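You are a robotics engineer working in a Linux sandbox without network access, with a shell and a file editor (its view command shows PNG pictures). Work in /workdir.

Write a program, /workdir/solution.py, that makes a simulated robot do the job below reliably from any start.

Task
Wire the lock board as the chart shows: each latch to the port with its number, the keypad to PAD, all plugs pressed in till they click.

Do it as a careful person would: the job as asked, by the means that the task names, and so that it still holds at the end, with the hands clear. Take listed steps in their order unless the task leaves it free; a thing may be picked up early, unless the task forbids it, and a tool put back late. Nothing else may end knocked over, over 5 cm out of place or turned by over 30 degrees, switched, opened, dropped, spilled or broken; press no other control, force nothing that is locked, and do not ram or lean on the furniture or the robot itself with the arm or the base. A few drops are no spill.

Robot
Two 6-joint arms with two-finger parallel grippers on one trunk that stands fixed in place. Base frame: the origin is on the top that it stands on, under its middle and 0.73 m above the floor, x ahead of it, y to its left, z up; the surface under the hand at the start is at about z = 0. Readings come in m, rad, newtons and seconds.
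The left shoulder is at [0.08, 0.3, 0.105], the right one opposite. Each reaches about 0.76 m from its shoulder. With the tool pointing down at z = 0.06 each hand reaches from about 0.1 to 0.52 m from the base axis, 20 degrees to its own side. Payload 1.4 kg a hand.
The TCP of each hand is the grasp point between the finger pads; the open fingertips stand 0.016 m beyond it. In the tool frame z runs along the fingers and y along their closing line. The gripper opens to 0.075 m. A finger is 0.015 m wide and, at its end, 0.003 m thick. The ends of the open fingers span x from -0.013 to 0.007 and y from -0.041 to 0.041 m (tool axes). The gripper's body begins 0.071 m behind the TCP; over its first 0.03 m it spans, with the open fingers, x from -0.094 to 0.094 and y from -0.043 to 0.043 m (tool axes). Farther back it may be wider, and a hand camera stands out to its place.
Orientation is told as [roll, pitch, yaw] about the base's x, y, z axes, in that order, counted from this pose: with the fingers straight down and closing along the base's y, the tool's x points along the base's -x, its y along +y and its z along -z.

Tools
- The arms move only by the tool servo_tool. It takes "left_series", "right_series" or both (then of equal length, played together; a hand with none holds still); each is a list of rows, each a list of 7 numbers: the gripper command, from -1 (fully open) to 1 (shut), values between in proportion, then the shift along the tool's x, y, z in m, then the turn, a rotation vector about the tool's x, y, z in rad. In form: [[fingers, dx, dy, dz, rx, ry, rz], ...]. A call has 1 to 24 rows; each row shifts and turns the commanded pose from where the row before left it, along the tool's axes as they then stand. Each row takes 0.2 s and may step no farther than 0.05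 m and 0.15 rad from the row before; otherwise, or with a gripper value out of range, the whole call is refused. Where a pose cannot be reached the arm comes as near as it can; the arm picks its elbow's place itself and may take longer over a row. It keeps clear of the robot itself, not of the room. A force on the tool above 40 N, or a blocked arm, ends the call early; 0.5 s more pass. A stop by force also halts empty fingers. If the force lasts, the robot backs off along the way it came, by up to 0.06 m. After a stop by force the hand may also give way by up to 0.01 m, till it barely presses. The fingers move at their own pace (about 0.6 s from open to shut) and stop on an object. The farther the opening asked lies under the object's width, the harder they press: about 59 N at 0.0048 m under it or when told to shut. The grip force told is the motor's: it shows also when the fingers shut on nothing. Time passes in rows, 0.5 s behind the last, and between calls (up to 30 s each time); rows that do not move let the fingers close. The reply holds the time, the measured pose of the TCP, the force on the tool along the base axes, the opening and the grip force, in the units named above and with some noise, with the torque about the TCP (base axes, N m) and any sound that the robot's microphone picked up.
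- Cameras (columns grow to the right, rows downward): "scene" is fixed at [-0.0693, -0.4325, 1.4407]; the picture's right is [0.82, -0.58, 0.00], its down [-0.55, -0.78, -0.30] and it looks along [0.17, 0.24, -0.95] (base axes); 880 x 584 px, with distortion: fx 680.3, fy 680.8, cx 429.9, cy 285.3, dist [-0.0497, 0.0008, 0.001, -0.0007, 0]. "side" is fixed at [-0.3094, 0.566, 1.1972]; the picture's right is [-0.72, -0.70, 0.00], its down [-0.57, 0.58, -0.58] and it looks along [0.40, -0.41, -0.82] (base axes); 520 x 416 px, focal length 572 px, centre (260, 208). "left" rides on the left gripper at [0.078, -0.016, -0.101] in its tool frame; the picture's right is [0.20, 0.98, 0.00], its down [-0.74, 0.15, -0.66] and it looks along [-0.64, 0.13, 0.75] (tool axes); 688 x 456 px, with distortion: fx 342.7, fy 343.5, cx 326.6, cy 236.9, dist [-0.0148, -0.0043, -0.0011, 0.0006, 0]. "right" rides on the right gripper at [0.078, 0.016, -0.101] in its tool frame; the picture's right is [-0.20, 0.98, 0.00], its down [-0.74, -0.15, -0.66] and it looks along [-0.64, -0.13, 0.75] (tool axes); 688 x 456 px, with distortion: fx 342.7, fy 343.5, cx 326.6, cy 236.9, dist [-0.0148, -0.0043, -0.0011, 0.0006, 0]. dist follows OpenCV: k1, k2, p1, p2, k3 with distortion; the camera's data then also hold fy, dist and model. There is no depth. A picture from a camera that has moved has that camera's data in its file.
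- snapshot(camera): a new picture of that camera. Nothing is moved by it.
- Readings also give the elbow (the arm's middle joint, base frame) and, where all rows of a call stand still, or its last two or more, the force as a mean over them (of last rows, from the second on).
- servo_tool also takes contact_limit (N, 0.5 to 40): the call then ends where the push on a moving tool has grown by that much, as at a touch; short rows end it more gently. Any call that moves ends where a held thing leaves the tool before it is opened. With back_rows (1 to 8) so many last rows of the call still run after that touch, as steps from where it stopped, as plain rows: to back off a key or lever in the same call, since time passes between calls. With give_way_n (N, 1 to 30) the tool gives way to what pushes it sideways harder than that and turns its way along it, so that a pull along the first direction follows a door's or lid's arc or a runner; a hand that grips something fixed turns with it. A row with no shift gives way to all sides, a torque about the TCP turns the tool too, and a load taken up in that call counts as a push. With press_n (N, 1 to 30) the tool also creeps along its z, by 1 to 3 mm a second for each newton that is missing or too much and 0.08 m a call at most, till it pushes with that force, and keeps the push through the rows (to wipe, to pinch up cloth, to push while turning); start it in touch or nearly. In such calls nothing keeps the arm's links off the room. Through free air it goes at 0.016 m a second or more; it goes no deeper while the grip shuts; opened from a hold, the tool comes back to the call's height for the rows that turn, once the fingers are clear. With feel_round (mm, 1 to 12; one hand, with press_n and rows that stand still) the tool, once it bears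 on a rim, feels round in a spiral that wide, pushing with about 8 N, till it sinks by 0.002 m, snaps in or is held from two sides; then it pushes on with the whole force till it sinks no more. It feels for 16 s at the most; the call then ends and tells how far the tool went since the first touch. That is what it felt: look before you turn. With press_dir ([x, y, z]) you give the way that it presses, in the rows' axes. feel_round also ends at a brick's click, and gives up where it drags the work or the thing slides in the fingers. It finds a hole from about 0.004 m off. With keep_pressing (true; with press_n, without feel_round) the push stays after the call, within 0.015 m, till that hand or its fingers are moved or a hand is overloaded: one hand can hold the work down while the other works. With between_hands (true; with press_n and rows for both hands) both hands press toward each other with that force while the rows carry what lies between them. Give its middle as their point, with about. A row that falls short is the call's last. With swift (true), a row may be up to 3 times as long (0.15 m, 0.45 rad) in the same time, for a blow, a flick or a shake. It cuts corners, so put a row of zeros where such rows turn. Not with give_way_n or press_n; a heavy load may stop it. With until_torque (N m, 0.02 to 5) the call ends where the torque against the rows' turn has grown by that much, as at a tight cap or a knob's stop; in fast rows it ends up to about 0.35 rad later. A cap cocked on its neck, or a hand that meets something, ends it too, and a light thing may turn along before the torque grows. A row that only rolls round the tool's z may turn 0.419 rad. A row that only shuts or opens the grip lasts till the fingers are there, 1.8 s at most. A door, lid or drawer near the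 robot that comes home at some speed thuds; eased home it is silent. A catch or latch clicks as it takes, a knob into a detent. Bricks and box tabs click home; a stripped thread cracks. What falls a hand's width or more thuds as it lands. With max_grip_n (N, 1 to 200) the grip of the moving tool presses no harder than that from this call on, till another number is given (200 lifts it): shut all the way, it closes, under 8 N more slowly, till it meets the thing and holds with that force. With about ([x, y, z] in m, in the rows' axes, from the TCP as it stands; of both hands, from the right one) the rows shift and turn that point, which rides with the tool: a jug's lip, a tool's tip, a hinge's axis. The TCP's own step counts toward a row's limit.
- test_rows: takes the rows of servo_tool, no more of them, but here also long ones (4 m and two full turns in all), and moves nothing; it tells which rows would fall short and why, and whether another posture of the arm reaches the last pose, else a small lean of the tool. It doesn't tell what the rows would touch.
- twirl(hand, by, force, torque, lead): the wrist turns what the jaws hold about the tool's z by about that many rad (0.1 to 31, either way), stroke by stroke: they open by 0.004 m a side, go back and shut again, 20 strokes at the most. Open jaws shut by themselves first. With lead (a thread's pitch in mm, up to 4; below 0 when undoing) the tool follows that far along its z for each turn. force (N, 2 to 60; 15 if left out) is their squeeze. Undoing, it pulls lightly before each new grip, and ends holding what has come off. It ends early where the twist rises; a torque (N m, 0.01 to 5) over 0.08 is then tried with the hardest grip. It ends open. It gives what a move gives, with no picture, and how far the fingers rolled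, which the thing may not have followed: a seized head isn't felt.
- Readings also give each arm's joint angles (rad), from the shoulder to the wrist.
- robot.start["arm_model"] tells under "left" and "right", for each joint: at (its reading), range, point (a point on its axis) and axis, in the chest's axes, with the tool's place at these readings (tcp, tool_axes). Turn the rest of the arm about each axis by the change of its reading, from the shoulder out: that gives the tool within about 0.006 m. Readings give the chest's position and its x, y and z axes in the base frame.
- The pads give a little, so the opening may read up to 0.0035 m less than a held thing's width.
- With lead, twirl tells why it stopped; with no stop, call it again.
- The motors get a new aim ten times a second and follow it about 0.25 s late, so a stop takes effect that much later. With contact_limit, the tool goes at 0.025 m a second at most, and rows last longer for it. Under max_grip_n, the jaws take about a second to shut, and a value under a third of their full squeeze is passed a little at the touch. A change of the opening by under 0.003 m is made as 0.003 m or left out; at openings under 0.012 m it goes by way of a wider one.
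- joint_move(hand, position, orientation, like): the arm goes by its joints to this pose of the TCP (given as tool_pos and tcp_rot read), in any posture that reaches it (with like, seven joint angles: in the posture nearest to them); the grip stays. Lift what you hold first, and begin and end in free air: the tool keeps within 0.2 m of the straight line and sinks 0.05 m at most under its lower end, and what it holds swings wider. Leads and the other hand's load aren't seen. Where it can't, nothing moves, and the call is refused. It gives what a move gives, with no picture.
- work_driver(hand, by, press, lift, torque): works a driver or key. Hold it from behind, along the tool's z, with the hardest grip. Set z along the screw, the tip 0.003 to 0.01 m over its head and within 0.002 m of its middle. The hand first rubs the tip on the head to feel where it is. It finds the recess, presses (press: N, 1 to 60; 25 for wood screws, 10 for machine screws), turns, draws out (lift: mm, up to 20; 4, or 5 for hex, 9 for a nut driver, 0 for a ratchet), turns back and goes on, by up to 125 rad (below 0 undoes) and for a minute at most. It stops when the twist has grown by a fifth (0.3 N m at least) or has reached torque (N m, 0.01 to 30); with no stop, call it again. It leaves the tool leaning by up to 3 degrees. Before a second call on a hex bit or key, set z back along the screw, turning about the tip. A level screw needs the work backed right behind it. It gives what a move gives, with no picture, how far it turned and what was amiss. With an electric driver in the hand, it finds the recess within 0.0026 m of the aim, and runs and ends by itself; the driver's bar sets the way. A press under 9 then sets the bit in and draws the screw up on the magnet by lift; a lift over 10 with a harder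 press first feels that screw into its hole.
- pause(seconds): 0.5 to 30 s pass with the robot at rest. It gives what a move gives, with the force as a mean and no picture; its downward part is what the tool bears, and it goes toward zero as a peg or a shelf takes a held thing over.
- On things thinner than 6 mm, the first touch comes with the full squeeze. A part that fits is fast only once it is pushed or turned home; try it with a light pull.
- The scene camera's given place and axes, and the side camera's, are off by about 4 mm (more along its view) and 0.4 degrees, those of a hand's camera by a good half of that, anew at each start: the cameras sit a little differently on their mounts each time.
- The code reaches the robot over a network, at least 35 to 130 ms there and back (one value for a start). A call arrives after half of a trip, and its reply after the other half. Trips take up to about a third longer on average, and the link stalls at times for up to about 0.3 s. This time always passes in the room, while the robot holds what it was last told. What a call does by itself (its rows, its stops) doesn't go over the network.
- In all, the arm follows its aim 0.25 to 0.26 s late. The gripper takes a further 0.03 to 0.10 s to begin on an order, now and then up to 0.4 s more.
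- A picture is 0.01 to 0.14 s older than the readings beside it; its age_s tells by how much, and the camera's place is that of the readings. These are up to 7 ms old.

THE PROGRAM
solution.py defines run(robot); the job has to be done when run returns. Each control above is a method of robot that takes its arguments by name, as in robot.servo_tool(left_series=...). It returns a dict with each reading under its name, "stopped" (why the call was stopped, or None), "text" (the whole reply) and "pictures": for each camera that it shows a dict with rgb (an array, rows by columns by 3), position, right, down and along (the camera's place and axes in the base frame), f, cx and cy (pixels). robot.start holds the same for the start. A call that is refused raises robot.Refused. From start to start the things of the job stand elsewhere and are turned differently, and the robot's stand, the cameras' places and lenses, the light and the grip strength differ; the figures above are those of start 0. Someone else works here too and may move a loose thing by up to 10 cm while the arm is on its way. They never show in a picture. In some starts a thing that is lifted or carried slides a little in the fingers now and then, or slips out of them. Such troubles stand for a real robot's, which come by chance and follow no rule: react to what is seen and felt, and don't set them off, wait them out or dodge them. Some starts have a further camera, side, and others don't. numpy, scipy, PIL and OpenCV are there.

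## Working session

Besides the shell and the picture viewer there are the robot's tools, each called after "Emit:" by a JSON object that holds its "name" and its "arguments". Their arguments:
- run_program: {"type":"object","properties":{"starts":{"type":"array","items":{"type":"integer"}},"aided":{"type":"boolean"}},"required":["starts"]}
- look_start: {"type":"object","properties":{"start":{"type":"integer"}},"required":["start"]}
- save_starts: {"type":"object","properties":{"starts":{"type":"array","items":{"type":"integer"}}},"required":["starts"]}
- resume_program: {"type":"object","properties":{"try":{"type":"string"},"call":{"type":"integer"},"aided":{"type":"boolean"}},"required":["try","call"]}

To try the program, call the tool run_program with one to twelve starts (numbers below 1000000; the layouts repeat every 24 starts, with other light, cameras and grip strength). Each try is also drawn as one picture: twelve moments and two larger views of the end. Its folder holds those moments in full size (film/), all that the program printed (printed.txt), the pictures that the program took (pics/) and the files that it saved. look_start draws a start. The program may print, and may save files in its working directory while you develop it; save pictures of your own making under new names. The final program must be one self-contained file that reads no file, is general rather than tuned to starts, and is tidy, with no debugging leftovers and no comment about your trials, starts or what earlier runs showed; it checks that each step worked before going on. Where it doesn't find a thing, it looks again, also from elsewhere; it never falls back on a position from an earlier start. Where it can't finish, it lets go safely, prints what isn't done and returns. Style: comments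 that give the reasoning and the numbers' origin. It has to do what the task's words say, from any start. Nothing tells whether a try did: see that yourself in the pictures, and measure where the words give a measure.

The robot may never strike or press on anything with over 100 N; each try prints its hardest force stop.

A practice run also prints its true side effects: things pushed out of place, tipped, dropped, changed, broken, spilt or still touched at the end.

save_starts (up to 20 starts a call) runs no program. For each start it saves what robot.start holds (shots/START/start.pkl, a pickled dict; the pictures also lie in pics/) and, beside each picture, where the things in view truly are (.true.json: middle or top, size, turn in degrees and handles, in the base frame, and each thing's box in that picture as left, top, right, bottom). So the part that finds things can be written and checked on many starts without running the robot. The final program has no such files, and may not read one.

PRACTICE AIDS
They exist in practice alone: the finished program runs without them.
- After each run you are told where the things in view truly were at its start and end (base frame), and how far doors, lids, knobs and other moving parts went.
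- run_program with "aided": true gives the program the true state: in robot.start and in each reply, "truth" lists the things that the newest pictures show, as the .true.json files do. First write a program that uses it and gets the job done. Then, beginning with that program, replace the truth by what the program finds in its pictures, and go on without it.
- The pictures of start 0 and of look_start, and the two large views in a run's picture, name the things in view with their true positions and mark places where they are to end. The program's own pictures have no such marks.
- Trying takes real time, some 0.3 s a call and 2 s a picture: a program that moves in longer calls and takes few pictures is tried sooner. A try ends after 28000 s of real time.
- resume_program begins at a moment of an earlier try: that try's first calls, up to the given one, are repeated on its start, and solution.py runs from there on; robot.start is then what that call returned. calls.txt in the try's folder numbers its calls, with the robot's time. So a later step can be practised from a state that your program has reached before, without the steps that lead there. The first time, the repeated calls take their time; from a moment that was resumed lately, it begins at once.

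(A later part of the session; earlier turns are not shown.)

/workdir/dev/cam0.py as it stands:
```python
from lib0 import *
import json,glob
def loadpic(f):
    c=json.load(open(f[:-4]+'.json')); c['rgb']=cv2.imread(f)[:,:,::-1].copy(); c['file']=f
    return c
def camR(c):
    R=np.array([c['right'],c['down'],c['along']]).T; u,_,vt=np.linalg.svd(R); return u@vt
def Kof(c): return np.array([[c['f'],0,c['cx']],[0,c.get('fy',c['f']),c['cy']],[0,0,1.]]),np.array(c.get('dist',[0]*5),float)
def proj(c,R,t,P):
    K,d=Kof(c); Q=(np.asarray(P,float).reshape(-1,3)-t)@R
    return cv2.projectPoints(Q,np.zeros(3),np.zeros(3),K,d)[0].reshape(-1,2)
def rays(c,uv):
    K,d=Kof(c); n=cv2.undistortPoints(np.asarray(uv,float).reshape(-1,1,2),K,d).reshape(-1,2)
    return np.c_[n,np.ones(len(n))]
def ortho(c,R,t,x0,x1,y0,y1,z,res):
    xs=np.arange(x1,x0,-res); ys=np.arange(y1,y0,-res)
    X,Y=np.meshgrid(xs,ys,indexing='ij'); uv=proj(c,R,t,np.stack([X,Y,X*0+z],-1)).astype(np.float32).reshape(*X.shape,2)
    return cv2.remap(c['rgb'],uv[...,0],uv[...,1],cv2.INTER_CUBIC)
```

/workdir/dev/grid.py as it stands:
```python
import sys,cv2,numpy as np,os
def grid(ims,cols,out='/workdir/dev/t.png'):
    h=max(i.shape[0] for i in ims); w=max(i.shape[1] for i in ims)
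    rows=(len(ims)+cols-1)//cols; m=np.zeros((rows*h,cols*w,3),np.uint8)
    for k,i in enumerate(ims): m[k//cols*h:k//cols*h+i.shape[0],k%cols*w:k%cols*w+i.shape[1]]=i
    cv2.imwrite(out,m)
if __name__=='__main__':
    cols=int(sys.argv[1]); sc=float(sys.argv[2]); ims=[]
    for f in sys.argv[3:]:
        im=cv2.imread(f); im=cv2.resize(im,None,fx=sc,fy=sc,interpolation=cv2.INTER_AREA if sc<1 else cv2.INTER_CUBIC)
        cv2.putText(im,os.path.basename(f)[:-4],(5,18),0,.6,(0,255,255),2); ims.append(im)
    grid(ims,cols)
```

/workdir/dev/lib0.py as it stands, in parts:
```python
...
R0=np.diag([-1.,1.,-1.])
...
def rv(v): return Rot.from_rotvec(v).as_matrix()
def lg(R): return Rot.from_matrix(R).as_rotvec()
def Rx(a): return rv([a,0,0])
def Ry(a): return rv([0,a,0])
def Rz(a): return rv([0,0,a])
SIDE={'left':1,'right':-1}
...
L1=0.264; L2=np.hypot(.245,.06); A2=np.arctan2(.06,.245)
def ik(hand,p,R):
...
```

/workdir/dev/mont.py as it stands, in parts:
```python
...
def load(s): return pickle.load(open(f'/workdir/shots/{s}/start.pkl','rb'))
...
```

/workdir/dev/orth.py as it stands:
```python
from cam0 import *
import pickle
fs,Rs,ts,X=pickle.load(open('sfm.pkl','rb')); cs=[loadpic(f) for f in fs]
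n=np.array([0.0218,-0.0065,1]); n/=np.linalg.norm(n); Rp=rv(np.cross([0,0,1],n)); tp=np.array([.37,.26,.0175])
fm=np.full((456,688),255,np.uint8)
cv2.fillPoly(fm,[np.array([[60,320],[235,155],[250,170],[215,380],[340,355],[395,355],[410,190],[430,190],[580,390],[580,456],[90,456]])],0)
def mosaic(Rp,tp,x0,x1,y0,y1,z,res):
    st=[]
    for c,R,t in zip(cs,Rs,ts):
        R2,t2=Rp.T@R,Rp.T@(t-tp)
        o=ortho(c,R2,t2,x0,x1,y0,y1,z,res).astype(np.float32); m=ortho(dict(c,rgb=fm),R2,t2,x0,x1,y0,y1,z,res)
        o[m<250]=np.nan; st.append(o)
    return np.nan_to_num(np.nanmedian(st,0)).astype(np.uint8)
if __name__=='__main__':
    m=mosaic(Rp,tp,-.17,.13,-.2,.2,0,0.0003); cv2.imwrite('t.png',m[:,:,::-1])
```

```bash
cd /workdir/dev; cat > orth3.py <<'E'
import orth, warnings; from orth import *
warnings.simplefilter('ignore')
Rp2,tp2=pickle.load(open('frame.pkl','rb')); k=1.0194
orth.ts=(orth.ts-tp2)*k+tp2
m=mosaic(Rp2,tp2,-.2,.1,-.22,.22,0,.0002); cv2.imwrite('mos.png',m[:,:,::-1])
m2=mosaic(Rp2,tp2,-.24,.12,-.26,.26,-.0165,.0004); cv2.imwrite('t.png',m2[:,:,::-1])
f=m.astype(float); r,g,b=f[...,0],f[...,1],f[...,2]
def boxes(nm,mask,lo,hi):
    n,lab,st,ce=cv2.connectedComponentsWithStats(mask.astype(np.uint8))
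    for s,c in zip(st[1:],ce[1:]):
        if lo<s[4]<hi: print(nm,'x',np.round([100.1-(s[1]+s[3])*.2,100.1-s[1]*.2],1),'y',np.round([220.1-(s[0]+s[2])*.2,220.1-s[0]*.2],1))
boxes('teal',cv2.morphologyEx(((b-r)>28).astype(np.uint8)&(b>g*.9),cv2.MORPH_OPEN,np.ones((7,7))),3000,1e9)
boxes('gold',(r-b>45)&(r>g),1500,1e9)
boxes('dark',cv2.morphologyEx((f.max(2)<75).astype(np.uint8),cv2.MORPH_OPEN,np.ones((7,7))),8000,1e9)
boxes('green',(g-r>30)&(g-b>25),1e5,1e9)
def prof(nm,a,off):
    d=np.gradient(cv2.GaussianBlur(a.reshape(-1,1),(0,0),1.5).ravel()); i=np.where((abs(d)[1:-1]>abs(d)[:-2])&(abs(d)[1:-1]>=abs(d)[2:])&(abs(d)[1:-1]>1.3))[0]+1
    print(nm,[(round(float(off-j*.2),1),int(d[j])) for j in i])
G=f.mean(2); X=lambda x:int((100-x)/.2); Y=lambda y:int((220-y)/.2)
prof('latch col y=+140',G[:,Y(143):Y(137)].mean(1),100); prof('row x=-38',G[X(-35):X(-39)].mean(0),220); prof('row x=-70',G[X(-66):X(-70)].mean(0),220)
prof('board col',G[:,Y(-16):Y(-20)].mean(1),100); prof('keys row',G[X(-145.5):X(-147)].mean(0),220);prof('keys col',G[:,Y(-115.5):Y(-116.8)].mean(1),100)
E
python3 orth3.py
```

```text
teal x [47.5 76.7] y [172.3 182.5]
teal x [47.1 76.5] y [185.9 196.1]
teal x [47.9 76.3] y [-186.1 -172.3]
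teal x [47.7 76.3] y [-195.5 -183.3]
teal x [-32.7  -3.5] y [172.3 195.7]
teal x [-112.9  -83.3] y [172.3 195.5]
teal x [-112.7  -83.3] y [-195.5 -172.3]
gold x [67.9 78.7] y [42.1 55.9]
gold x [67.9 78.9] y [-56.1 -42.3]
gold x [46.3 64.3] y [200.5 212.5]
gold x [-31.9 -13.5] y [201.1 211.3]
gold x [-32.3 -13.5] y [-211.3 -201.9]
gold x [-107.3  -88.3] y [201.1 211.5]
gold x [-108.1  -93.7] y [-210.7 -201.5]
dark x [ 26.7 100.1] y [-219.9 -187.1]
dark x [62.3 81.1] y [-19.7  19.5]
dark x [-190.9 -128.3] y [-188.7  -80.5]
dark x [-199.7 -135.5] y [177.1 220.1]
green x [-103.5   85.9] y [-69.9  70.7]
latch col y=+140 [(97.2, 2), (86.2, 2), (85.4, -2), (37.6, 5), (35.6, -7), (22.8, 2), (21.4, 1), (8.0, -2), (5.6, 4), (-42.6, -5), (-44.0, -7), (-53.6, 2), (-61.6, 2), (-71.4, -1), (-73.6, 10), (-122.2, -4), (-123.4, -5), (-125.8, 1), (-127.6, 3), (-165.4, -8), (-166.4, 8), (-167.6, 1), (-168.6, 2), (-169.4, -8), (-170.4, 7), (-171.4, -2), (-174.0, 2), (-175.8, -1), (-176.8, 1), (-179.2, -2), (-180.2, 3), (-191.2, -12), (-198.4, -1)]
row x=-38 [(204.2, 1), (202.6, -2), (201.2, 4), (166.8, -1), (165.2, 2), (163.4, -2), (161.4, 2), (159.2, -2), (157.8, 5), (156.6, -3), (155.6, 3), (154.2, 2), (134.2, -9), (132.6, -2), (75.6, -2), (73.4, -1), (69.6, -10), (68.2, -3), (61.0, 11), (56.8, -10), (52.2, 19), (48.0, -25), (2.2, -1), (0.6, 2), (-0.6, -2), (-3.2, -1), (-47.6, 18), (-51.4, -14), (-55.8, 7), (-57.6, -1), (-59.8, -10), (-68.6, -2), (-70.6, 2), (-73.0, 3), (-74.6, 4), (-119.4, -2), (-133.2, 6), (-134.6, -8), (-175.6, -3), (-182.4, 4), (-185.2, 2), (-192.2, -2), (-193.2, 2), (-201.4, -5), (-206.4, 2), (-208.0, 3), (-210.2, 1), (-211.8, 1), (-213.4, -6), (-217.2, -2)]
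row x=-70 [(203.6, 6), (201.6, 2), (192.6, 1), (179.0, -2), (159.4, 1), (157.4, -5), (155.0, 3), (75.2, -1), (73.2, -2), (70.4, -2), (69.2, -3), (68.6, -3), (-68.6, -2), (-70.0, 3), (-71.8, -1), (-74.8, 4), (-131.0, -1), (-132.6, -1), (-156.4, -1), (-183.4, 1), (-189.6, 1), (-191.0, 2), (-198.2, -4), (-199.4, 5), (-200.6, -3), (-202.8, 1), (-209.4, -1), (-213.4, -4)]
board col [(97.4, 3), (93.4, 3), (92.4, 2), (85.6, -11), (81.4, -4), (62.2, 4), (-102.2, 4), (-103.2, 3), (-105.2, 1), (-108.4, 4), (-158.6, 1), (-187.8, -2), (-191.4, -6)]
keys row [(180.8, 49), (165.6, -1), (159.6, 2), (142.4, -1), (121.6, 2), (120.8, -1), (119.8, 1), (48.8, 1), (20.0, 2), (-58.6, -1), (-63.4, 1), (-76.2, -2), (-79.6, -10), (-80.6, -4), (-82.2, -2), (-115.0, 5), (-127.2, -5), (-129.4, 5), (-141.6, -4), (-144.0, 5), (-156.2, -5), (-158.4, 5), (-170.6, -5), (-172.8, 5), (-185.2, -4), (-188.6, 11), (-192.8, 1), (-195.0, -4), (-199.8, 7), (-203.4, 2), (-205.8, -2), (-207.6, -8), (-208.6, 7), (-209.4, 5), (-210.6, -8), (-212.2, 1), (-213.6, -5)]
keys col [(92.6, 1), (86.8, 5), (84.2, 4), (-114.8, -1), (-117.4, -1), (-124.6, -1), (-134.4, -9), (-136.8, -2), (-137.6, 4), (-139.0, -3), (-145.0, 5), (-161.6, -4), (-166.6, 4), (-172.2, -1), (-183.8, -4), (-191.0, 12)]
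```

View /workdir/dev/t.png

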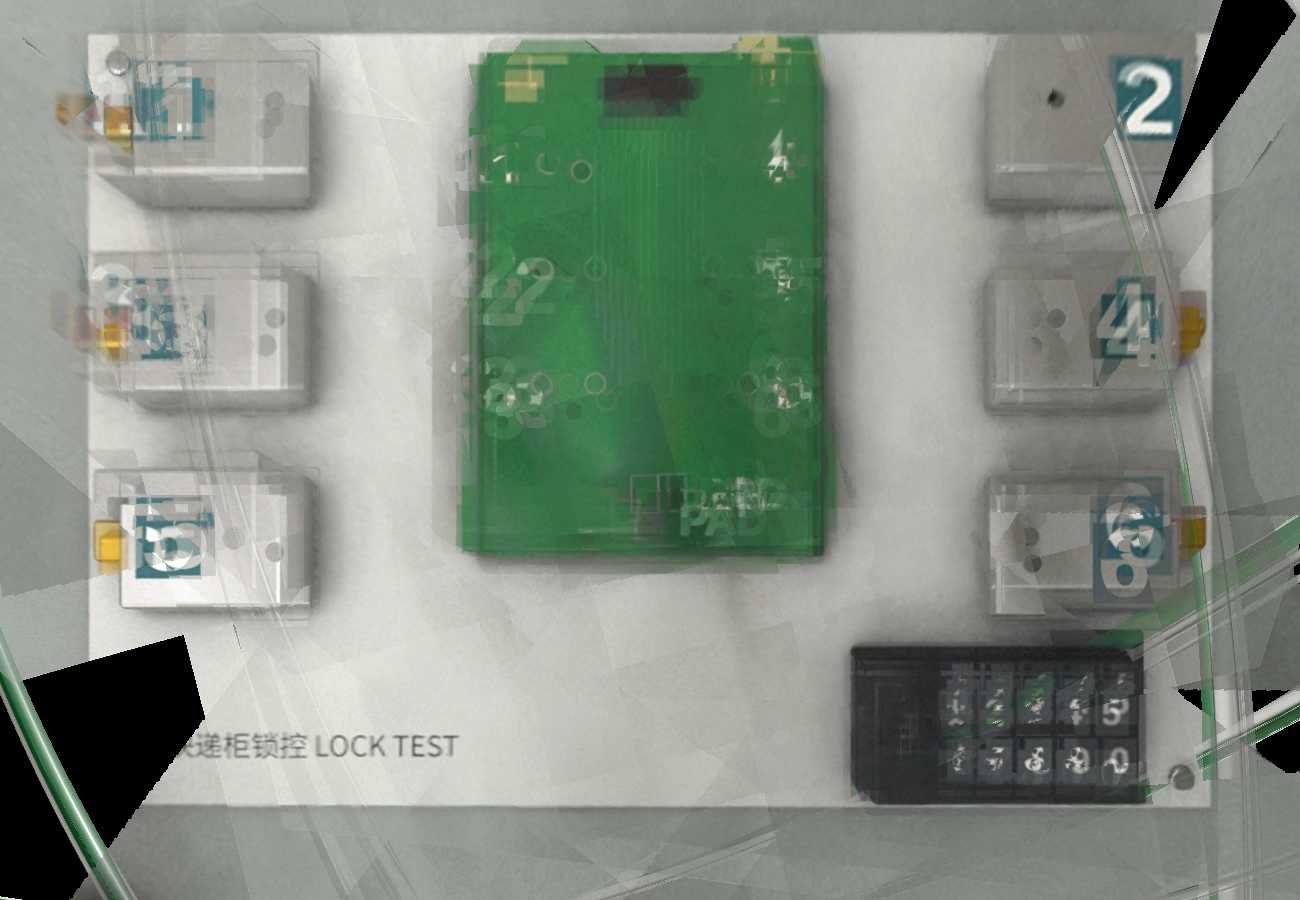

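```bash
cd /workdir/dev; cat > z.py <<'E'
from cam0 import *; from grid import grid
P='/workdir/runs/005_start7/pics/'
ims=[]
for f,c0,z in (('085_left',(0.346,0.575),0.007),('089_right',(0.215,-0.275),0.006),('095_right',(0.215,-0.245),0.006)):
    c=loadpic(P+f+'.png'); o=ortho(c,camR(c),np.array(c['position']),c0[0]-.04,c0[0]+.04,c0[1]-.04,c0[1]+.04,z,0.00016)
    for i in range(0,500,62): o[i,:8]=255; o[:8,i]=255
    ims.append(o[:,:,::-1])
grid(ims,3)
E
python3 z.py
```

```text
(no output)
```

View /workdir/dev/t.png

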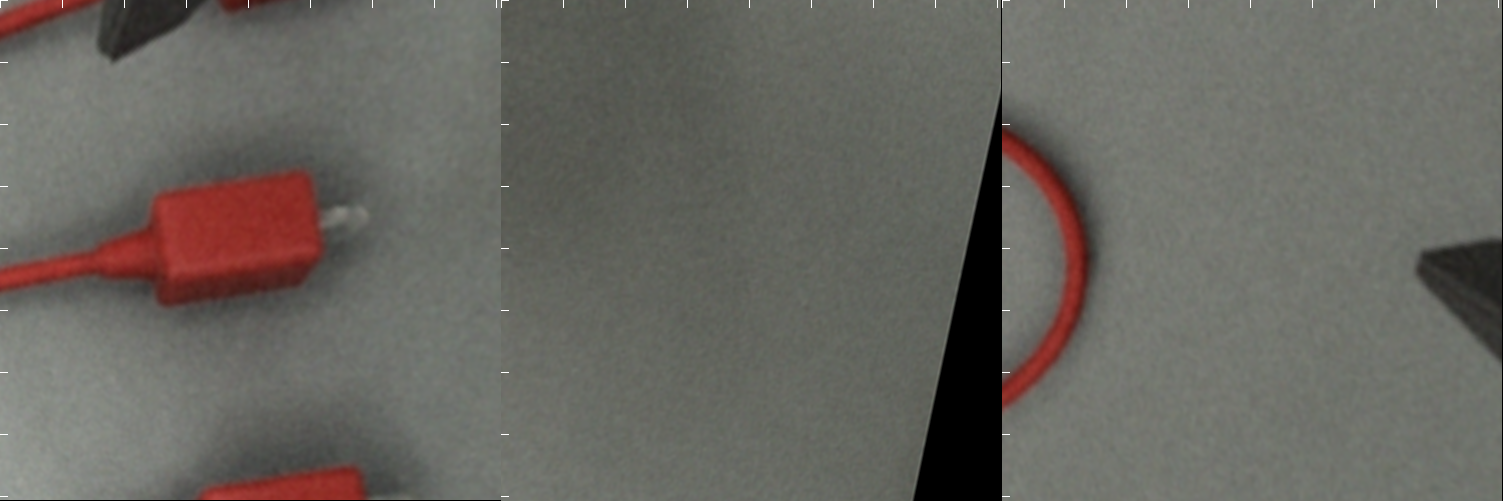

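```bash
cd /workdir/dev; cat > z.py <<'E'
from cam0 import *; from grid import grid
P='/workdir/runs/005_start7/pics/'
ims=[]
for f,uv,z in (('089_right',(230,128),0.011),('092_right',(393,225),0.011),('095_right',(440,72),0.011)):
    c=loadpic(P+f+'.png'); R,t=camR(c),np.array(c['position']); d=R@rays(c,uv)[0]; c0=t+d*(z-t[2])/d[2]; print(c0,d/np.linalg.norm(d))
    o=ortho(c,R,t,c0[0]-.04,c0[0]+.04,c0[1]-.04,c0[1]+.04,z,0.00016); o=(255*(o/255)**.7).astype(np.uint8)
    for i in range(0,500,62): o[i,:8]=255; o[:8,i]=255
    ims.append(o[:,:,::-1])
grid(ims,3)
E
python3 z.py
```

```text
[ 0.316  -0.2711  0.011 ] [ 0.3202 -0.0501 -0.946 ]
[ 0.3243 -0.2209  0.011 ] [ 0.6388  0.0556 -0.7673]
[ 0.3312 -0.2244  0.011 ] [ 0.2237  0.0714 -0.972 ]
```

View /workdir/dev/t.png

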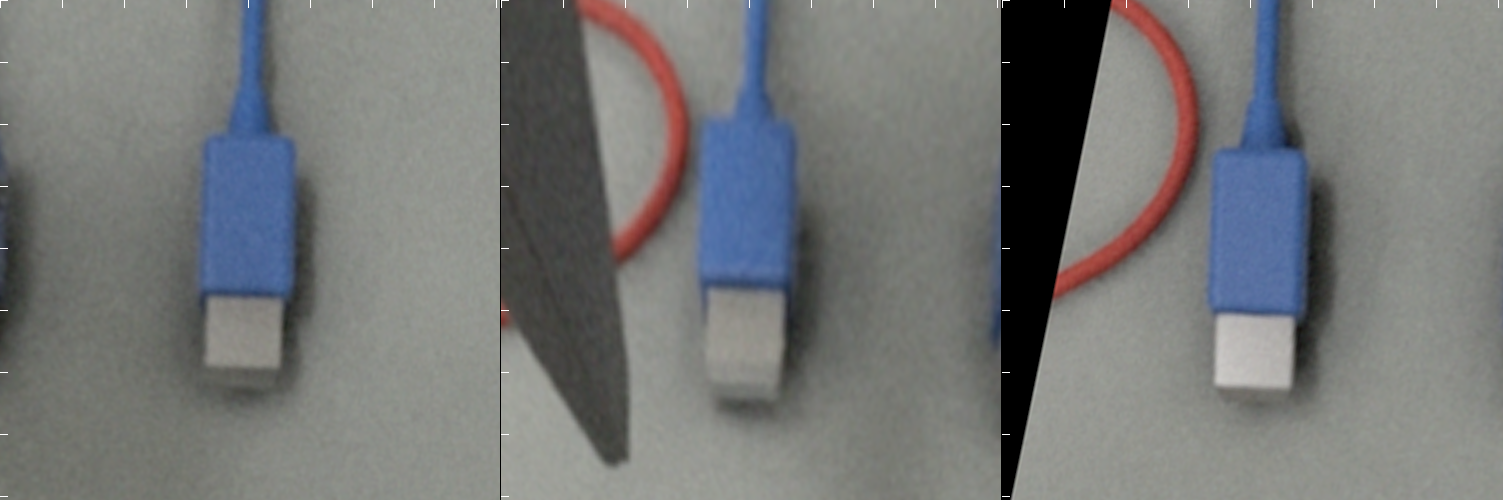

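```bash
cd /workdir/dev; cat > fitdig.py <<'E'
import numpy as np,cv2
from scipy.optimize import least_squares
m=cv2.imread('mos.png')[:,:,::-1].astype(float)
# strokes in a box 100 high, u right, v down, origin at centre
G={'1':[[-24,-24,4,-41,4,41],[-24,43,28,43]],
'2':[[-24,-24,-16,-39,2,-43,18,-38,23,-22,14,-4,-14,20,-25,42,27,42]],
'3':[[-24,-26,-15,-40,2,-43,19,-37,22,-20,10,-5,-6,-2,14,2,26,18,20,38,0,44,-18,39,-26,25]],
'4':[[15,42,15,-42,-30,22,30,22]],
'5':[[22,-42,-19,-42,-22,0,0,-10,19,-2,25,18,18,37,0,44,-17,39,-25,27]],
'6':[[22,-31,14,-41,0,-43,-17,-34,-24,-4,-22,28,-12,41,2,44,18,37,24,18,18,-3,3,-10,-12,-5,-23,12]],
'7':[[-26,-42,24,-42,2,-2,-7,42]],
'8':[[0,-3,-17,-9,-21,-24,-15,-39,0,-43,15,-39,21,-24,17,-9,0,-3,-19,4,-25,21,-18,38,0,44,18,38,25,21,19,4,0,-3]],
'9':[[-22,31,-14,41,0,43,17,34,24,4,22,-28,12,-41,-2,-44,-18,-37,-24,-18,-18,3,-3,10,12,5,23,-12]],
'0':[[0,-43,-17,-35,-24,0,-17,35,0,43,17,35,24,0,17,-35,0,-43]],
'P':[[-30,42,-30,-42,10,-42,26,-34,31,-18,25,-1,9,7,-30,7]],
'A':[[-37,42,0,-42,37,42],[-24,17,24,17]],
'D':[[-32,42,-32,-42,4,-42,26,-30,34,0,26,30,4,42,-32,42]]}
inst={}
for k in range(6):
    inst.setdefault(str(k+1),[]).append((42-42*(k%3),54*(1 if k<3 else -1),20))
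    inst[str(k+1)].append((62-80*(k//2),184*(1 if k%2==0 else -1),24))
for k,ch in enumerate('1234567890'): inst.setdefault(ch,[]).append((-153.5-22*(k//5),-121.2-14.5*(k%5),10))
inst['P']=[(-82,-25.5,11.5)];inst['A']=[(-82,-35.5,11.5)];inst['D']=[(-82,-47,11.5)]
def soft(pl,U,V,w):
    d=np.full(U.shape,1e9)
    for p in pl:
        p=np.reshape(p,(-1,2))
        for a,b in zip(p[:-1],p[1:]):
            e=b-a; t=np.clip(((U-a[0])*e[0]+(V-a[1])*e[1])/(e@e+1e-9),0,1); d=np.minimum(d,np.hypot(U-a[0]-t*e[0],V-a[1]-t*e[1]))
    return 1/(1+np.exp((d-w)/1.5))
def patch(x,y,h):
    u=np.linspace(-42,42,43); v=np.linspace(-58,58,59); U,V=np.meshgrid(u,v)
    p=cv2.remap(m.min(2).astype(np.float32) if 0 else m[...,0].astype(np.float32),((220-(y-U*h/100))/.2).astype(np.float32),((100-(x-V*h/100))/.2).astype(np.float32),cv2.INTER_LINEAR)
    lo,hi=np.percentile(p,[20,93]); return U,V,np.clip((p-lo)/(hi-lo),0,1)
for ch,pl in G.items():
    x,y,h=inst[ch][0]; U,V,p=patch(x,y,h); L=np.cumsum([len(a) for a in pl])[:-1]; x0=np.concatenate(pl).astype(float)
    def place(pl,x,y,h,fit_h=True):
        U,V,p=patch(x,y,h)
        r=least_squares(lambda a:(soft(pl,(U-a[0])/a[2],(V-a[1])/a[2],9.3)-p).ravel(),[0,0,1.]).x
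        return x-r[1]*h/100,y-r[0]*h/100,h*r[2]
    x,y,h2=place(pl,x,y,h); U,V,p=patch(x,y,h)
    r=least_squares(lambda a:np.r_[(soft(np.split(a,L),U,V,9.3)-p).ravel(),(a-x0)*.05],x0)
    pl=[a.round().astype(int).tolist() for a in np.split(r.x,L)]
    print(repr(ch),':',pl,',  #',round(np.corrcoef(soft(pl,U,V,9.3).ravel(),p.ravel())[0,1],3),[np.round(place(pl,*i),1).tolist() for i in inst[ch]])
E
python3 fitdig.py
```

```text
'1' : [[-23, -27, 5, -41, 3, 41], [-23, 44, 28, 44]] ,  # 0.981 [[42.5, 54.3, 20.0], [62.5, 184.3, 24.8], [-152.9, -120.8, 9.2]]
'2' : [[-24, -28, -14, -40, 3, -42, 18, -37, 24, -21, 17, -6, -16, 24, -28, 41, 26, 41]] ,  # 0.99 [[0.0, 54.3, 20.0], [62.0, -183.8, 24.5], [-153.3, -135.3, 9.4]]
'3' : [[-24, -30, -12, -40, 3, -42, 19, -35, 23, -21, 9, -1, -3, -1, 10, -1, 25, 18, 20, 35, 1, 42, -16, 39, -26, 28]] ,  # 0.983 [[-42.0, 54.2, 20.0], [-18.1, 184.1, 24.7], [-153.2, -149.8, 9.5]]
'4' : [[17, 45, 15, -44, -33, 22, 31, 25]] ,  # 0.962 [[42.8, -53.8, 20.1], [-17.3, -183.8, 25.0], [-153.0, -164.2, 9.1]]
'5' : [[22, -42, -21, -41, -23, -2, 3, -9, 20, -3, 27, 18, 19, 36, 3, 42, -13, 40, -25, 30]] ,  # 0.985 [[0.2, -53.7, 20.0], [-98.0, 184.0, 24.6], [-153.2, -178.7, 9.3]]
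'6' : [[21, -33, 10, -41, -6, -41, -19, -31, -26, -5, -21, 27, -11, 39, 4, 42, 19, 35, 26, 18, 20, 0, 7, -7, -17, -2, -22, 12]] ,  # 0.986 [[-42.0, -53.7, 20.0], [-98.0, -183.6, 24.5], [-175.0, -120.8, 9.6]]
'7' : [[-23, -40, 24, -39, -1, 8, -9, 37]] ,  # 0.991 [[-175.2, -135.3, 10.0]]
'8' : [[-5, -2, -14, -5, -22, -23, -16, -36, 0, -40, 15, -36, 23, -25, 12, -3, -7, -3, -15, 0, -25, 21, -18, 36, 0, 41, 18, 36, 25, 20, 18, 6, 9, -3]] ,  # 0.982 [[-175.0, -149.8, 10.0]]
'9' : [[-20, 32, -10, 38, 4, 39, 18, 30, 24, 9, 20, -26, 12, -37, -2, -40, -18, -35, -24, -17, -19, 0, -7, 7, 15, 3, 23, -12]] ,  # 0.988 [[-175.1, -164.3, 10.0]]
'0' : [[-5, -39, -18, -31, -24, -1, -18, 33, 1, 41, 18, 32, 24, 2, 19, -30, 6, -39]] ,  # 0.984 [[-174.9, -178.7, 10.0]]
'P' : [[-30, 40, -31, -41, 11, -40, 25, -33, 30, -19, 25, -1, 9, 6, -30, 7]] ,  # 0.954 [[-82.1, -25.2, 11.5]]
'A' : [[-36, 41, 1, -46, 36, 42], [-24, 18, 24, 17]] ,  # 0.955 [[-81.9, -34.6, 11.7]]
'D' : [[-32, 39, -33, -40, 6, -39, 27, -26, 33, 1, 25, 28, 6, 39, -35, 39]] ,  # 0.977 [[-82.0, -46.6, 11.5]]
```

```bash
cd /workdir/dev; cat > plate0.py <<'E'
from cam0 import *
from scipy.optimize import least_squares
STROKES={'1':[[-23,-27,5,-41,3,41],[-23,44,28,44]],
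'2':[[-24,-28,-14,-40,3,-42,18,-37,24,-21,17,-6,-16,24,-28,41,26,41]],
'3':[[-24,-30,-12,-40,3,-42,19,-35,23,-21,9,-1,-3,-1,10,-1,25,18,20,35,1,42,-16,39,-26,28]],
'4':[[17,45,15,-44,-33,22,31,25]],
'5':[[22,-42,-21,-41,-23,-2,3,-9,20,-3,27,18,19,36,3,42,-13,40,-25,30]],
'6':[[21,-33,10,-41,-6,-41,-19,-31,-26,-5,-21,27,-11,39,4,42,19,35,26,18,20,0,7,-7,-17,-2,-22,12]],
'7':[[-23,-40,24,-39,-1,8,-9,37]],
'8':[[-5,-2,-14,-5,-22,-23,-16,-36,0,-40,15,-36,23,-25,12,-3,-15,0,-25,21,-18,36,0,41,18,36,25,20,18,6,9,-3]],
'9':[[-20,32,-10,38,4,39,18,30,24,9,20,-26,12,-37,-2,-40,-18,-35,-24,-17,-19,0,-7,7,15,3,23,-12]],
'0':[[-5,-39,-18,-31,-24,-1,-18,33,1,41,18,32,24,2,19,-30,6,-39,-5,-39]],
'P':[[-30,40,-31,-41,11,-40,25,-33,30,-19,25,-1,9,6,-30,7]],
'A':[[-36,41,1,-46,36,42],[-24,18,24,17]],
'D':[[-32,39,-33,-40,6,-39,27,-26,33,1,25,28,6,39,-35,39]]}
PX1,PY1,PRES=130.,250.,0.4   # mm
def draw_plate():
    k=4; im=np.full((int(360/PRES)*k,int(500/PRES)*k,3),125,np.uint8); marks=[]
    def px(x,y): return (int(round(((PY1-y)/PRES+.5)*k-.5)),int(round(((PX1-x)/PRES+.5)*k-.5)))
    def box(x,y,a,b,c): cv2.rectangle(im,px(x+a,y+b),px(x-a,y-b),c,-1)
    def disc(x,y,r,c): cv2.circle(im,px(x,y),int(r/PRES*k),c,-1)
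    def text(ch,x,y,h):
        for s in STROKES[ch]:
            cv2.polylines(im,[np.array([px(x-v*h/100,y-u*h/100) for u,v in zip(s[::2],s[1::2])])],False,(225,)*3,int(.186*h/PRES*k))
    G=(40,115,58); K=(38,)*3
    box(-48,0,155,225,(195,)*3); box(-9,0,95,70,G); box(71.7,0,9.5,19.6,K); marks+=[(71.7,12,12.5,12),(71.7,-12,12.5,12)]
    box(-164.5,-135,26.5,55,(45,)*3)
    for s in (1,-1): box(73,49*s,6,6.9,(200,175,115)); marks.append((73,49*s,10,11))
    for n in range(6):
        x,s=42-42*(n%3),1 if n<3 else -1
        disc(x,28*s,3.9,(140,)*3); disc(x,28*s,3.1,K); marks.append((x,28*s,7,7))
        text(str(n+1),x+(.5,0,0,.8,.2,0)[n],54*s+.27,20); marks.append((x,54*s,13,11))
        x,s=62-80*(n//2),1-2*(n%2)
        box(x,167*s,26,35,(175,)*3); disc(x,150*s,3.1,K); marks.append((x,150*s,7,7))
        box(x,184*s,14.7,11.7,(40,95,108)); text(str(n+1),x+(.5,0,0,.7,0,0)[n],184*s+.2,24.6); marks.append((x,184*s,17.5,14.5))
    for x,y in((-82,0),(-165,-97)): box(x,y,7.2,5.3,(150,)*3); box(x,y,6.4,4.5,(32,)*3); marks.append((x,y,10.5,8.5))
    for ch,y in zip('PAD',(-25.2,-34.6,-46.6)): text(ch,-82,y,11.5)
    marks.append((-82,-36,9,19))
    for n,ch in enumerate('1234567890'):
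        x,y=-153.2-21.8*(n//5),-120.8-14.48*(n%5)
        box(x,y-.3,8.4,6.1,(75,)*3); text(ch,x,y,9.4 if n<6 else 10); marks.append((x,y,9.5,7))
    return cv2.resize(im,None,fx=1/k,fy=1/k,interpolation=cv2.INTER_AREA),marks
PLATE,MARKS=draw_plate()
def mncc(I,M,T):
    c=lambda a,b: cv2.matchTemplate(a,b,cv2.TM_CCORR)
    T=T-T.mean(); I=(I-I.mean())*M; one=np.ones_like(T)
    n=c(M,one)+1e-3; sI=c(I,one); sT=c(M,T); vT=c(M,T*T)-sT*sT/n
    r=(c(I,T)-sI*sT/n)/np.sqrt(np.maximum(c(I*I,one)-sI*sI/n,0)*np.maximum(vT,0)+(n*60)**2)
    return np.where(vT>0.55*(T*T).sum(),r,0)
def peak(r):
    i,j=np.unravel_index(r.argmax(),r.shape)
    if not(0<i<r.shape[0]-1 and 0<j<r.shape[1]-1): return None
    f=lambda a,b,c: .5*(a-c)/min(a-2*b+c,-1e-9)
    return i+f(*r[i-1:i+2,j]),j+f(*r[i,j-1:j+2]),r[i,j]
def fproj(c,R,t,P):
    Q=(np.asarray(P,float)-t)@R; z=np.maximum(Q[...,2],1e-3); x=np.clip(Q[...,0]/z,-2,2); y=np.clip(Q[...,1]/z,-2,2)
    k1,k2,p1,p2,k3=c.get('dist',[0]*5); r=x*x+y*y; g=1+r*(k1+r*(k2+r*k3))
    uv=np.stack([c['f']*(x*g+2*p1*x*y+p2*(r+2*x*x))+c['cx'],c.get('fy',c['f'])*(y*g+p1*(r+2*y*y)+2*p2*x*y)+c['cy']],-1)
    uv[Q[...,2]<1e-3]=-1e3
    return uv
def locate(c,R,t,valid,reaches=(14,3,1.6),sig=(0.05,0.015)):
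    g=c['rgb'][...,1].astype(np.float32); T=cv2.GaussianBlur(PLATE[...,1].astype(np.float32),(0,0),1); Rp,tp=R,t; x=np.zeros(6)
    for reach in reaches:
        P=[];U=[]
        for mx,my,a,b in MARKS:
            u=fproj(c,R,t,np.array([mx,my,0])/1e3)
            if not(-10<u[0]<g.shape[1]+10 and -10<u[1]<g.shape[0]+10): continue
            i,j,a,b,n=[int(round(v/PRES)) for v in(PX1-mx,PY1-my,a,b,reach)]
            I,J=np.meshgrid(np.arange(i-a-n,i+a+n+1),np.arange(j-b-n,j+b+n+1),indexing='ij')
            uv=fproj(c,R,t,np.stack([PX1-I*PRES,PY1-J*PRES,0*I],-1)/1e3).astype(np.float32)
            pk=peak(mncc(cv2.remap(g,uv,None,cv2.INTER_LINEAR),cv2.remap(valid,uv,None,cv2.INTER_NEAREST),T[i-a:i+a+1,j-b:j+b+1]))
            if pk and pk[2]>0.7:
                P.append([mx/1e3,my/1e3,0]); U.append(fproj(c,R,t,np.array([mx-(pk[0]-n)*PRES,my-(pk[1]-n)*PRES,0])/1e3))
        if len(P)<3: return None
        P,U=np.array(P),np.array(U); piv=P.mean(0)
        def pose(x): D=rv(x[:3]); return D@Rp,D@(tp-piv)+piv+x[3:]
        err=lambda x:fproj(c,*pose(x),P)-U
        for sc in ((8,2,.7) if reach>5 else (1.5,.5)):
            x=least_squares(lambda x:np.r_[err(x).ravel(),.3*x[:3]/sig[0],.3*x[3:]/sig[1]],x,loss='cauchy',f_scale=sc,x_scale=[1,1,1,.2,.2,.2]).x
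        R,t=pose(x); e=np.linalg.norm(err(x),axis=1)
    return R,t,int((e<1.2).sum()),len(e),np.median(e)
E
cat > t1.py <<'E'
from plate0 import *
import pickle
cv2.imwrite('plate.png',PLATE[:,:,::-1])
fs=sorted(glob.glob('/workdir/runs/005_start7/pics/*_left.png'))[1:14]
fm=np.ones((456,688),np.float32)
cv2.fillPoly(fm,[np.array([[60,320],[235,155],[250,170],[215,380],[340,355],[395,355],[410,190],[430,190],[580,390],[580,456],[90,456]])],0)
Rp2,tp2=pickle.load(open('frame.pkl','rb')); print(tp2)
_,Rs,ts,_=pickle.load(open('sfm.pkl','rb'))
for f,Rb,tb in zip(fs,Rs,ts):
    c=loadpic(f); t0=time.time(); R,t=camR(c),np.array(c['position'])-tp2
    R2,t2,n,N,e=locate(c,R,t,fm)
    print(f[-12:],n,N,round(e,2),np.degrees(lg(R2@R.T)).round(2),((t2-t)*1e3).round(1),'vs sfm',np.degrees(lg(R2@(Rp2.T@Rb).T)).round(2),((t2-Rp2.T@(tb-tp2)*1.0194)*1e3).round(1),round(time.time()-t0,2))
E
python3 t1.py
```

```text
[0.407  0.2532 0.0166]
037_left.png 5 5 0.09 [ 0.79 -0.53  2.25] [3.2 1.  2.4] vs sfm [ 0.64  0.47 -0.02] [ 1.6 -2.5 -0.1] 0.1
041_left.png 14 14 0.2 [ 0.04 -0.51  2.3 ] [2.6 2.2 3.6] vs sfm [-0.08  0.02  0.06] [0.  0.3 0. ] 0.16
044_left.png 23 24 0.15 [-0.18 -0.5   2.25] [2.3 2.  4.7] vs sfm [-0.06 -0.08 -0.03] [-0.4  0.2  0.1] 0.19
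048_left.png 16 17 0.16 [-0.11 -0.68  2.34] [2.7 1.  4.2] vs sfm [ 0.05 -0.07 -0.01] [-0.3 -0.2 -0.3] 0.15
051_left.png 21 21 0.2 [-0.45 -1.29  2.6 ] [-4.6 -8.5  1. ] vs sfm [ 0.    0.08 -0.01] [0.4 0.1 0.1] 0.24
054_left.png 17 18 0.15 [-0.42 -1.18  2.31] [ -5.2 -10.    1.5] vs sfm [0.06 0.04 0.02] [ 0.1 -0.3 -0.1] 0.18
058_left.png 22 22 0.16 [-0.21 -1.3   2.44] [-4.7 -8.7  1.4] vs sfm [ 0.04 -0.08  0.  ] [-0.3 -0.2 -0.2] 0.18
061_left.png 17 17 0.14 [-0.1  -1.42  2.4 ] [-5.1 -7.7  1.1] vs sfm [ 0.03  0.07 -0.03] [ 0.2 -0.1  0.3] 0.17
065_left.png 17 18 0.16 [-1.07 -1.97  2.49] [-12.6  -2.4  -0.5] vs sfm [-0.17  0.05  0.02] [ 0.2  0.4 -0.1] 0.16
068_left.png 19 19 0.19 [-0.85 -2.06  2.27] [-12.9  -3.6   0. ] vs sfm [-0.25 -0.13  0.03] [-0.5  0.8 -0.2] 0.17
071_left.png 14 16 0.2 [-1.26 -2.44  2.32] [-13.3  -0.5   0.4] vs sfm [-0.55 -0.19 -0.05] [-0.6  1.7 -1. ] 0.21
075_left.png 10 13 0.14 [-0.5  -2.1   2.27] [-12.3  -1.7   2.2] vs sfm [ 0.18  0.29 -0.03] [ 1.  -0.7  0.4] 0.21
078_left.png 8 9 0.16 [-0.5  -2.23  2.42] [-12.9  -0.9   2.1] vs sfm [-0.03 -0.02 -0.06] [-0.2  0.1  0.2] 0.21
```

```bash
cd /workdir/dev; cat >> lib0.py <<'E'
def fk(hand,q):
    s=SIDE[hand]; A=Rz(-s*q[0]); a2=q[1]+q[3]-np.pi/2; P=a2+q[4]-np.pi/2
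    sh=np.array([.06,.3*s,.105])+A@[.02,0,0]; el=sh+A@Ry(q[1])@[0,0,L1]; j4=el+A@Ry(a2)@[.245,0,.06]; W=j4+A@Ry(P)@[0,0,-.074]
    R=A@Ry(P)@Rx(s*(q[5]-np.pi/2))@Rz(s*q[6])@R0
    return W+R@[.044,0,.1663],R,(sh,el,j4,W)
def camRt(hand):
    s=SIDE[hand]; a=np.array([-.6428,.1332*s,.7544]); r=np.array([.2029*s,.9792,0]); r-=a*(r@a)/(a@a); a/=np.linalg.norm(a); r/=np.linalg.norm(r)
    return np.array([r,np.cross(a,r),a]).T, np.array([.0782,-.0162*s,-.1013])
E
cat > t2.py <<'E'
from plate0 import *
fs=sorted(glob.glob('/workdir/runs/005_start7/pics/*_left.png'))[1:14]
fm=np.ones((456,688),np.float32)
cv2.fillPoly(fm,[np.array([[60,320],[235,155],[250,170],[215,380],[340,355],[395,355],[410,190],[430,190],[580,390],[580,456],[90,456]])],0)
Rc,tc=camRt('left'); D=[]
for f in fs:
    c=loadpic(f); R,t=camR(c),np.array(c['position']); R2,t2,n,N,e=locate(c,R,t-[.407,.253,.0166],fm)
    Rt=R@Rc.T; D.append((ik('left',t-Rt@tc,Rt),R2@Rc.T,t2-R2@Rc.T@tc,n))
def res(x,show=False):
    o=[]
    for q,R,p,n in D:
        _,_,(sh,el,j4,W)=fk('left',q); h=lambda a,b:np.hypot(*(a-[.06,.3,0])[:2])-np.hypot(*(b-[.06,.3,0])[:2])
        d=np.insert(x[:6],2,0); d[1]+=x[10]*(h(W,sh)-.3); d[3]+=x[11]*(h(W,el)-.25)
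        p2,R2,_=fk('left',q+d); Rp=Rz(x[8]); p2=p2+R2@x[12:15]
        e=np.r_[(Rp@p+[x[6],x[7],x[9]]-p2)*1e3,np.degrees(lg(Rp@R@R2.T))]; o.append(e*[1,1,1,3,3,3])
        if show: print(n,e.round(2))
    return np.r_[np.ravel(o),x[:6]/.05,x[8]/.001,x[10:12]/.1,x[12:15]/.003]
x=least_squares(res,np.r_[np.zeros(6),.407,.253,0,.02,0,0,0,0,0]).x; res(x,1); print(np.degrees(x[:6]),x[6:])
E
python3 t2.py
```

```text
5 [ 1.52  1.64  3.46 -1.98  0.83  0.2 ]
14 [-0.48 -0.08 -0.18 -0.11 -0.16 -0.03]
23 [-0.18  0.48 -0.06  0.16 -0.2  -0.04]
16 [-0.47 -0.17 -0.48  0.25 -0.07 -0.03]
21 [ 0.15  0.56 -0.48  0.37 -0.2   0.1 ]
17 [-0.16 -1.17 -0.3   0.35 -0.14 -0.19]
22 [-0.63 -0.34  0.1   0.18 -0.04 -0.07]
17 [-1.31 -0.38  0.15 -0.12 -0.1  -0.11]
17 [ 1.44 -0.1  -1.02  0.15 -0.45  0.04]
19 [ 1.   -1.16 -1.02  0.19 -0.45 -0.17]
15 [ 0.27  0.49 -0.49 -0.47 -0.54 -0.11]
10 [-0.4  -0.25  0.04 -0.12  0.01 -0.14]
8 [-0.77  0.49  0.27 -0.03 -0.02  0.02]
[ 0.205  -0.4542 -0.0365 -0.8435 -0.2276  2.7137] [ 0.4121  0.252   0.      0.0213  0.0139  0.0538  0.0012 -0.0023 -0.006 ]
```

```bash
cd /workdir/dev; cat > plug0.py <<'E'
from plate0 import *
from scipy.ndimage import map_coordinates
DIM={'red':dict(half=(.007,.0075,.012),nose=.009),'blue':dict(half=(.0055,.0075,.012),nose=.012)}
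def cue(c,kind):
    im=cv2.GaussianBlur(c['rgb'].astype(np.float32),(0,0),0.6); s=im[::6,::6].reshape(-1,3); m=s.mean(1)
    s=s[(m>70)&(np.ptp(s,axis=1)<0.22*m)]
    if len(s)>50: w=np.median(s/s.mean(1,keepdims=True),0); im=im/w.astype(np.float32)
    r,g,b=im[...,0],im[...,1],im[...,2]
    if kind=='red': lin=r-g-np.maximum(g-b-4,0); return lin,lin/(r+15)
    lin=b-g-0.5*np.maximum(g-r-(b-g),0); return lin,1.6*lin/(b+15)
def body_pts(kind,r=.0007):
    h=np.array(DIM[kind]['half']); S=np.array([[a,b,c] for a in(-1,1) for b in(-1,1) for c in(-1,1)])
    return np.vstack([S*(h-r+r*e) for e in np.eye(3)])
def sleeve_pts(kind):
    a=np.arange(8)*np.pi/4; ring=np.c_[np.cos(a),np.sin(a),0*a]
    return np.vstack([ring*.0038+[0,0,-.012],ring*.002+[0,0,-.024]])
def nose_pts(kind):
    if kind=='blue': return np.array([[a*.004,b*.006,z] for a in(-1,1) for b in(-1,1) for z in(.012,.024)])
    a=np.arange(8)*np.pi/4; ring=np.c_[np.cos(a),np.sin(a),0*a]*.0026
    return np.vstack([ring+[0,0,.012],ring+[0,0,.021]])
def hull(uv): return cv2.convexHull(uv.astype(np.float32),clockwise=False)[:,0].astype(float)
def sdist(H,X):
    e=np.roll(H,-1,0)-H; n=np.c_[e[:,1],-e[:,0]]/(np.linalg.norm(e,axis=1)[:,None]+1e-9)
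    return (X@n.T-(H*n).sum(1)).max(1)
def flat(x,y,yaw,z):
    u=np.array([np.cos(yaw),np.sin(yaw),0]); return np.array([[0,0,1],np.cross(u,[0,0,1]),u]).T,np.array([x,y,z])
def outline_points(c,R,t,lin,rel,kind,pose,reach,valid=None):
    pr=lambda P:fproj(c,R,t,P@pose[0].T+pose[1]); H=hull(pr(body_pts(kind))); X=[];N=[]
    for a,b in zip(H,np.roll(H,-1,0)):
        L=np.linalg.norm(b-a)
        if L<4: continue
        for s in np.arange(2,L-1.5,1.5): X.append(a+(b-a)*s/L); N.append(np.array([b[1]-a[1],a[0]-b[0]])/L)
    if not X: return np.zeros((0,2)),1
    X,N=np.array(X),np.array(N); ok=(sdist(hull(pr(sleeve_pts(kind))),X)>1.5)&(sdist(hull(pr(nose_pts(kind))),X)>1.5); X,N=X[ok],N[ok]
    s=np.arange(-reach-3,reach+3.1,.5); G=X[:,None]+N[:,None]*s[:,None]; co=[G[...,1],G[...,0]]
    v=map_coordinates(lin,co,order=1); q=map_coordinates(rel,co,order=1); vv=map_coordinates(valid,co,order=0) if valid is not None else 0*v+1
    out=[]
    for k in range(len(X)):
        i=np.where((q[k,5:-6]>.27)&(q[k,6:-5]<=.27))[0]+5
        if not len(i): continue
        i=i[np.abs(s[i]).argmin()]; hi,lo=v[k,i-4],v[k,i+5]
        if q[k,i+5]>.2 or q[k,i-4]<.33 or vv[k,i-4:i+4].min()<1: continue
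        out.append(X[k]+N[k]*(s[i-4]+.25+.5*np.clip((v[k,i-3:i+5]-lo)/(hi-lo),0,1).sum()))
    return np.array(out).reshape(-1,2),max(len(X),1)
def fit_plug(c,R,t,lin,rel,kind,posef,x0,sig,reaches=(8,3,2),valid=None):
    x=np.array(x0,float); B=body_pts(kind)
    for reach in reaches:
        E,n=outline_points(c,R,t,lin,rel,kind,posef(x),reach,valid)
        if len(E)<8: return x,0,9
        def err(x): Rp,tp=posef(x); return sdist(hull(fproj(c,R,t,B@Rp.T+tp)),E)
        x=x0+sig*least_squares(lambda z:np.r_[err(x0+z*sig),z],(x-x0)/sig,loss='soft_l1',f_scale=.5,diff_step=None,jac=lambda z:np.vstack([np.array([(err(x0+(z+d)*sig)-err(x0+(z-d)*sig))/.04 for d in np.eye(len(z))*.02]).T,np.eye(len(z))]),max_nfev=15).x
    e=np.abs(err(x)); return x,(e<1).sum()/n,np.median(e)
def find_flat(c,R,t,kind,z0=0.,valid=None):
    lin,rel=cue(c,kind); m=(rel>.3).astype(np.uint8); dt=cv2.distanceTransform(m,cv2.DIST_L2,5); zc=z0+DIM[kind]['half'][0]; out=[]
    ys,xs=np.where((dt>=cv2.dilate(dt,np.ones((7,7))))&(dt>2.5)); D=rays(c,np.c_[xs,ys])@R.T if len(xs) else []
    for k in np.argsort(-dt[ys,xs]):
        if D[k,2]>-.2: continue
        depth=(zc-t[2])/D[k,2]; p=t+D[k]*depth; w=dt[ys[k],xs[k]]*depth/c['f']
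        if not .0052<w<.014 or any(np.hypot(*(p[:2]-o[0][:2]))<.014 for o in out): continue
        best=(-1e9,); r=int(.04*c['f']/depth); o=np.array([xs[k]-r,ys[k]-r]); roi=cv2.warpAffine(m,np.array([[1,0,-o[0]],[0,1,-o[1]]],float),(2*r,2*r))*2.-1
        for yaw in np.arange(0,6.28,.2):
            for sh in(-.004,0,.004):
                Rp,tp=flat(p[0]+sh*np.cos(yaw),p[1]+sh*np.sin(yaw),yaw,zc); im=np.zeros((2*r,2*r),np.uint8)
                for P in(body_pts(kind),sleeve_pts(kind)): cv2.fillConvexPoly(im,((hull(fproj(c,R,t,P@Rp.T+tp))-o)*8).astype(np.int32),1,shift=3)
                s=(roi*im).sum()
                if s>best[0]: best=(s,np.r_[tp[:2],yaw])
        x,q,e=fit_plug(c,R,t,lin,rel,kind,lambda x:flat(*x,zc),best[1],np.array([.005,.005,.3]),(4,2),valid)
        out.append((x,q,e))
    return out
def draw(c,R,t,kind,pose,im,k=1):
    for P,col in((body_pts(kind),(0,255,0)),(sleeve_pts(kind),(255,255,0)),(nose_pts(kind),(0,255,255))):
        cv2.polylines(im,[(((hull(fproj(c,R,t,P@pose[0].T+pose[1]))+.5)*k-.5)*8).astype(np.int32)],True,col,1,cv2.LINE_AA,3)
E
cat > t3.py <<'E'
from plug0 import *
from grid import grid
ims=[]
for f,kind in (('082_left','red'),('085_left','red'),('089_right','blue'),('092_right','blue')):
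    c=loadpic('/workdir/runs/005_start7/pics/'+f+'.png'); R,t=camR(c),np.array(c['position']); t0=time.time()
    im=cv2.resize(c['rgb'],None,fx=2,fy=2,interpolation=cv2.INTER_CUBIC); lin,rel=cue(c,kind)
    for x,q,e in find_flat(c,R,t,kind):
        p0=flat(*x,DIM[kind]['half'][0])[1]; d=(p0-t)/np.linalg.norm(p0-t)
        pf=lambda a:flat(p0[0]+a[0]+a[3]*d[0],p0[1]+a[1]+a[3]*d[1],a[2],p0[2]+a[3]*d[2])
        x2,q2,e2=fit_plug(c,R,t,lin,rel,kind,pf,np.r_[0,0,x[2],0],np.array([.005,.005,.3,.02]))
        print(f,x,round(q,2),round(e,2),'free',pf(x2)[1],np.degrees(x2[2]).round(1),round(q2,2),round(e2,2)); draw(c,R,t,kind,pf(x2),im,2)
    print(time.time()-t0); ims.append(im[50:550,300:1000,::-1])
grid(ims,2)
E
python3 t3.py
```

```text
082_left [0.2974 0.5701 4.8731] 0.79 0.66 free [0.2985 0.5714 0.0017] 279.7 0.91 0.2
082_left [0.3435 0.5771 4.8726] 0.6 0.9 free [ 0.3473  0.5795 -0.0008] 279.1 0.79 0.35
0.13077974319458008
085_left [0.3018 0.5702 4.867 ] 0.99 0.29 free [0.3021 0.5695 0.0045] 278.6 0.94 0.17
085_left [0.3476 0.5781 4.8664] 0.9 0.74 free [0.35   0.5769 0.0006] 278.4 0.89 0.28
085_left [0.3909 0.5665 2.5412] 0.29 0.88 free [ 0.4095  0.5593 -0.022 ] 136.3 0.51 0.22
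0.17660760879516602
089_right [ 0.323  -0.2708  3.1297] 0.98 0.37 free [ 0.3204 -0.2704  0.0116] 178.6 1.0 0.2
089_right [ 0.3238 -0.2222  3.1224] 0.57 0.16 free [ 0.324  -0.222   0.0043] 178.5 0.51 0.12
0.11760735511779785
092_right [ 0.3346 -0.2199  3.0921] 0.98 0.33 free [ 0.3286 -0.2204  0.0116] 178.3 0.98 0.19
092_right [ 0.3315 -0.269   3.1134] 1.0 0.33 free [ 0.3282 -0.2682  0.0091] 178.1 1.0 0.09
0.11683177947998047
```

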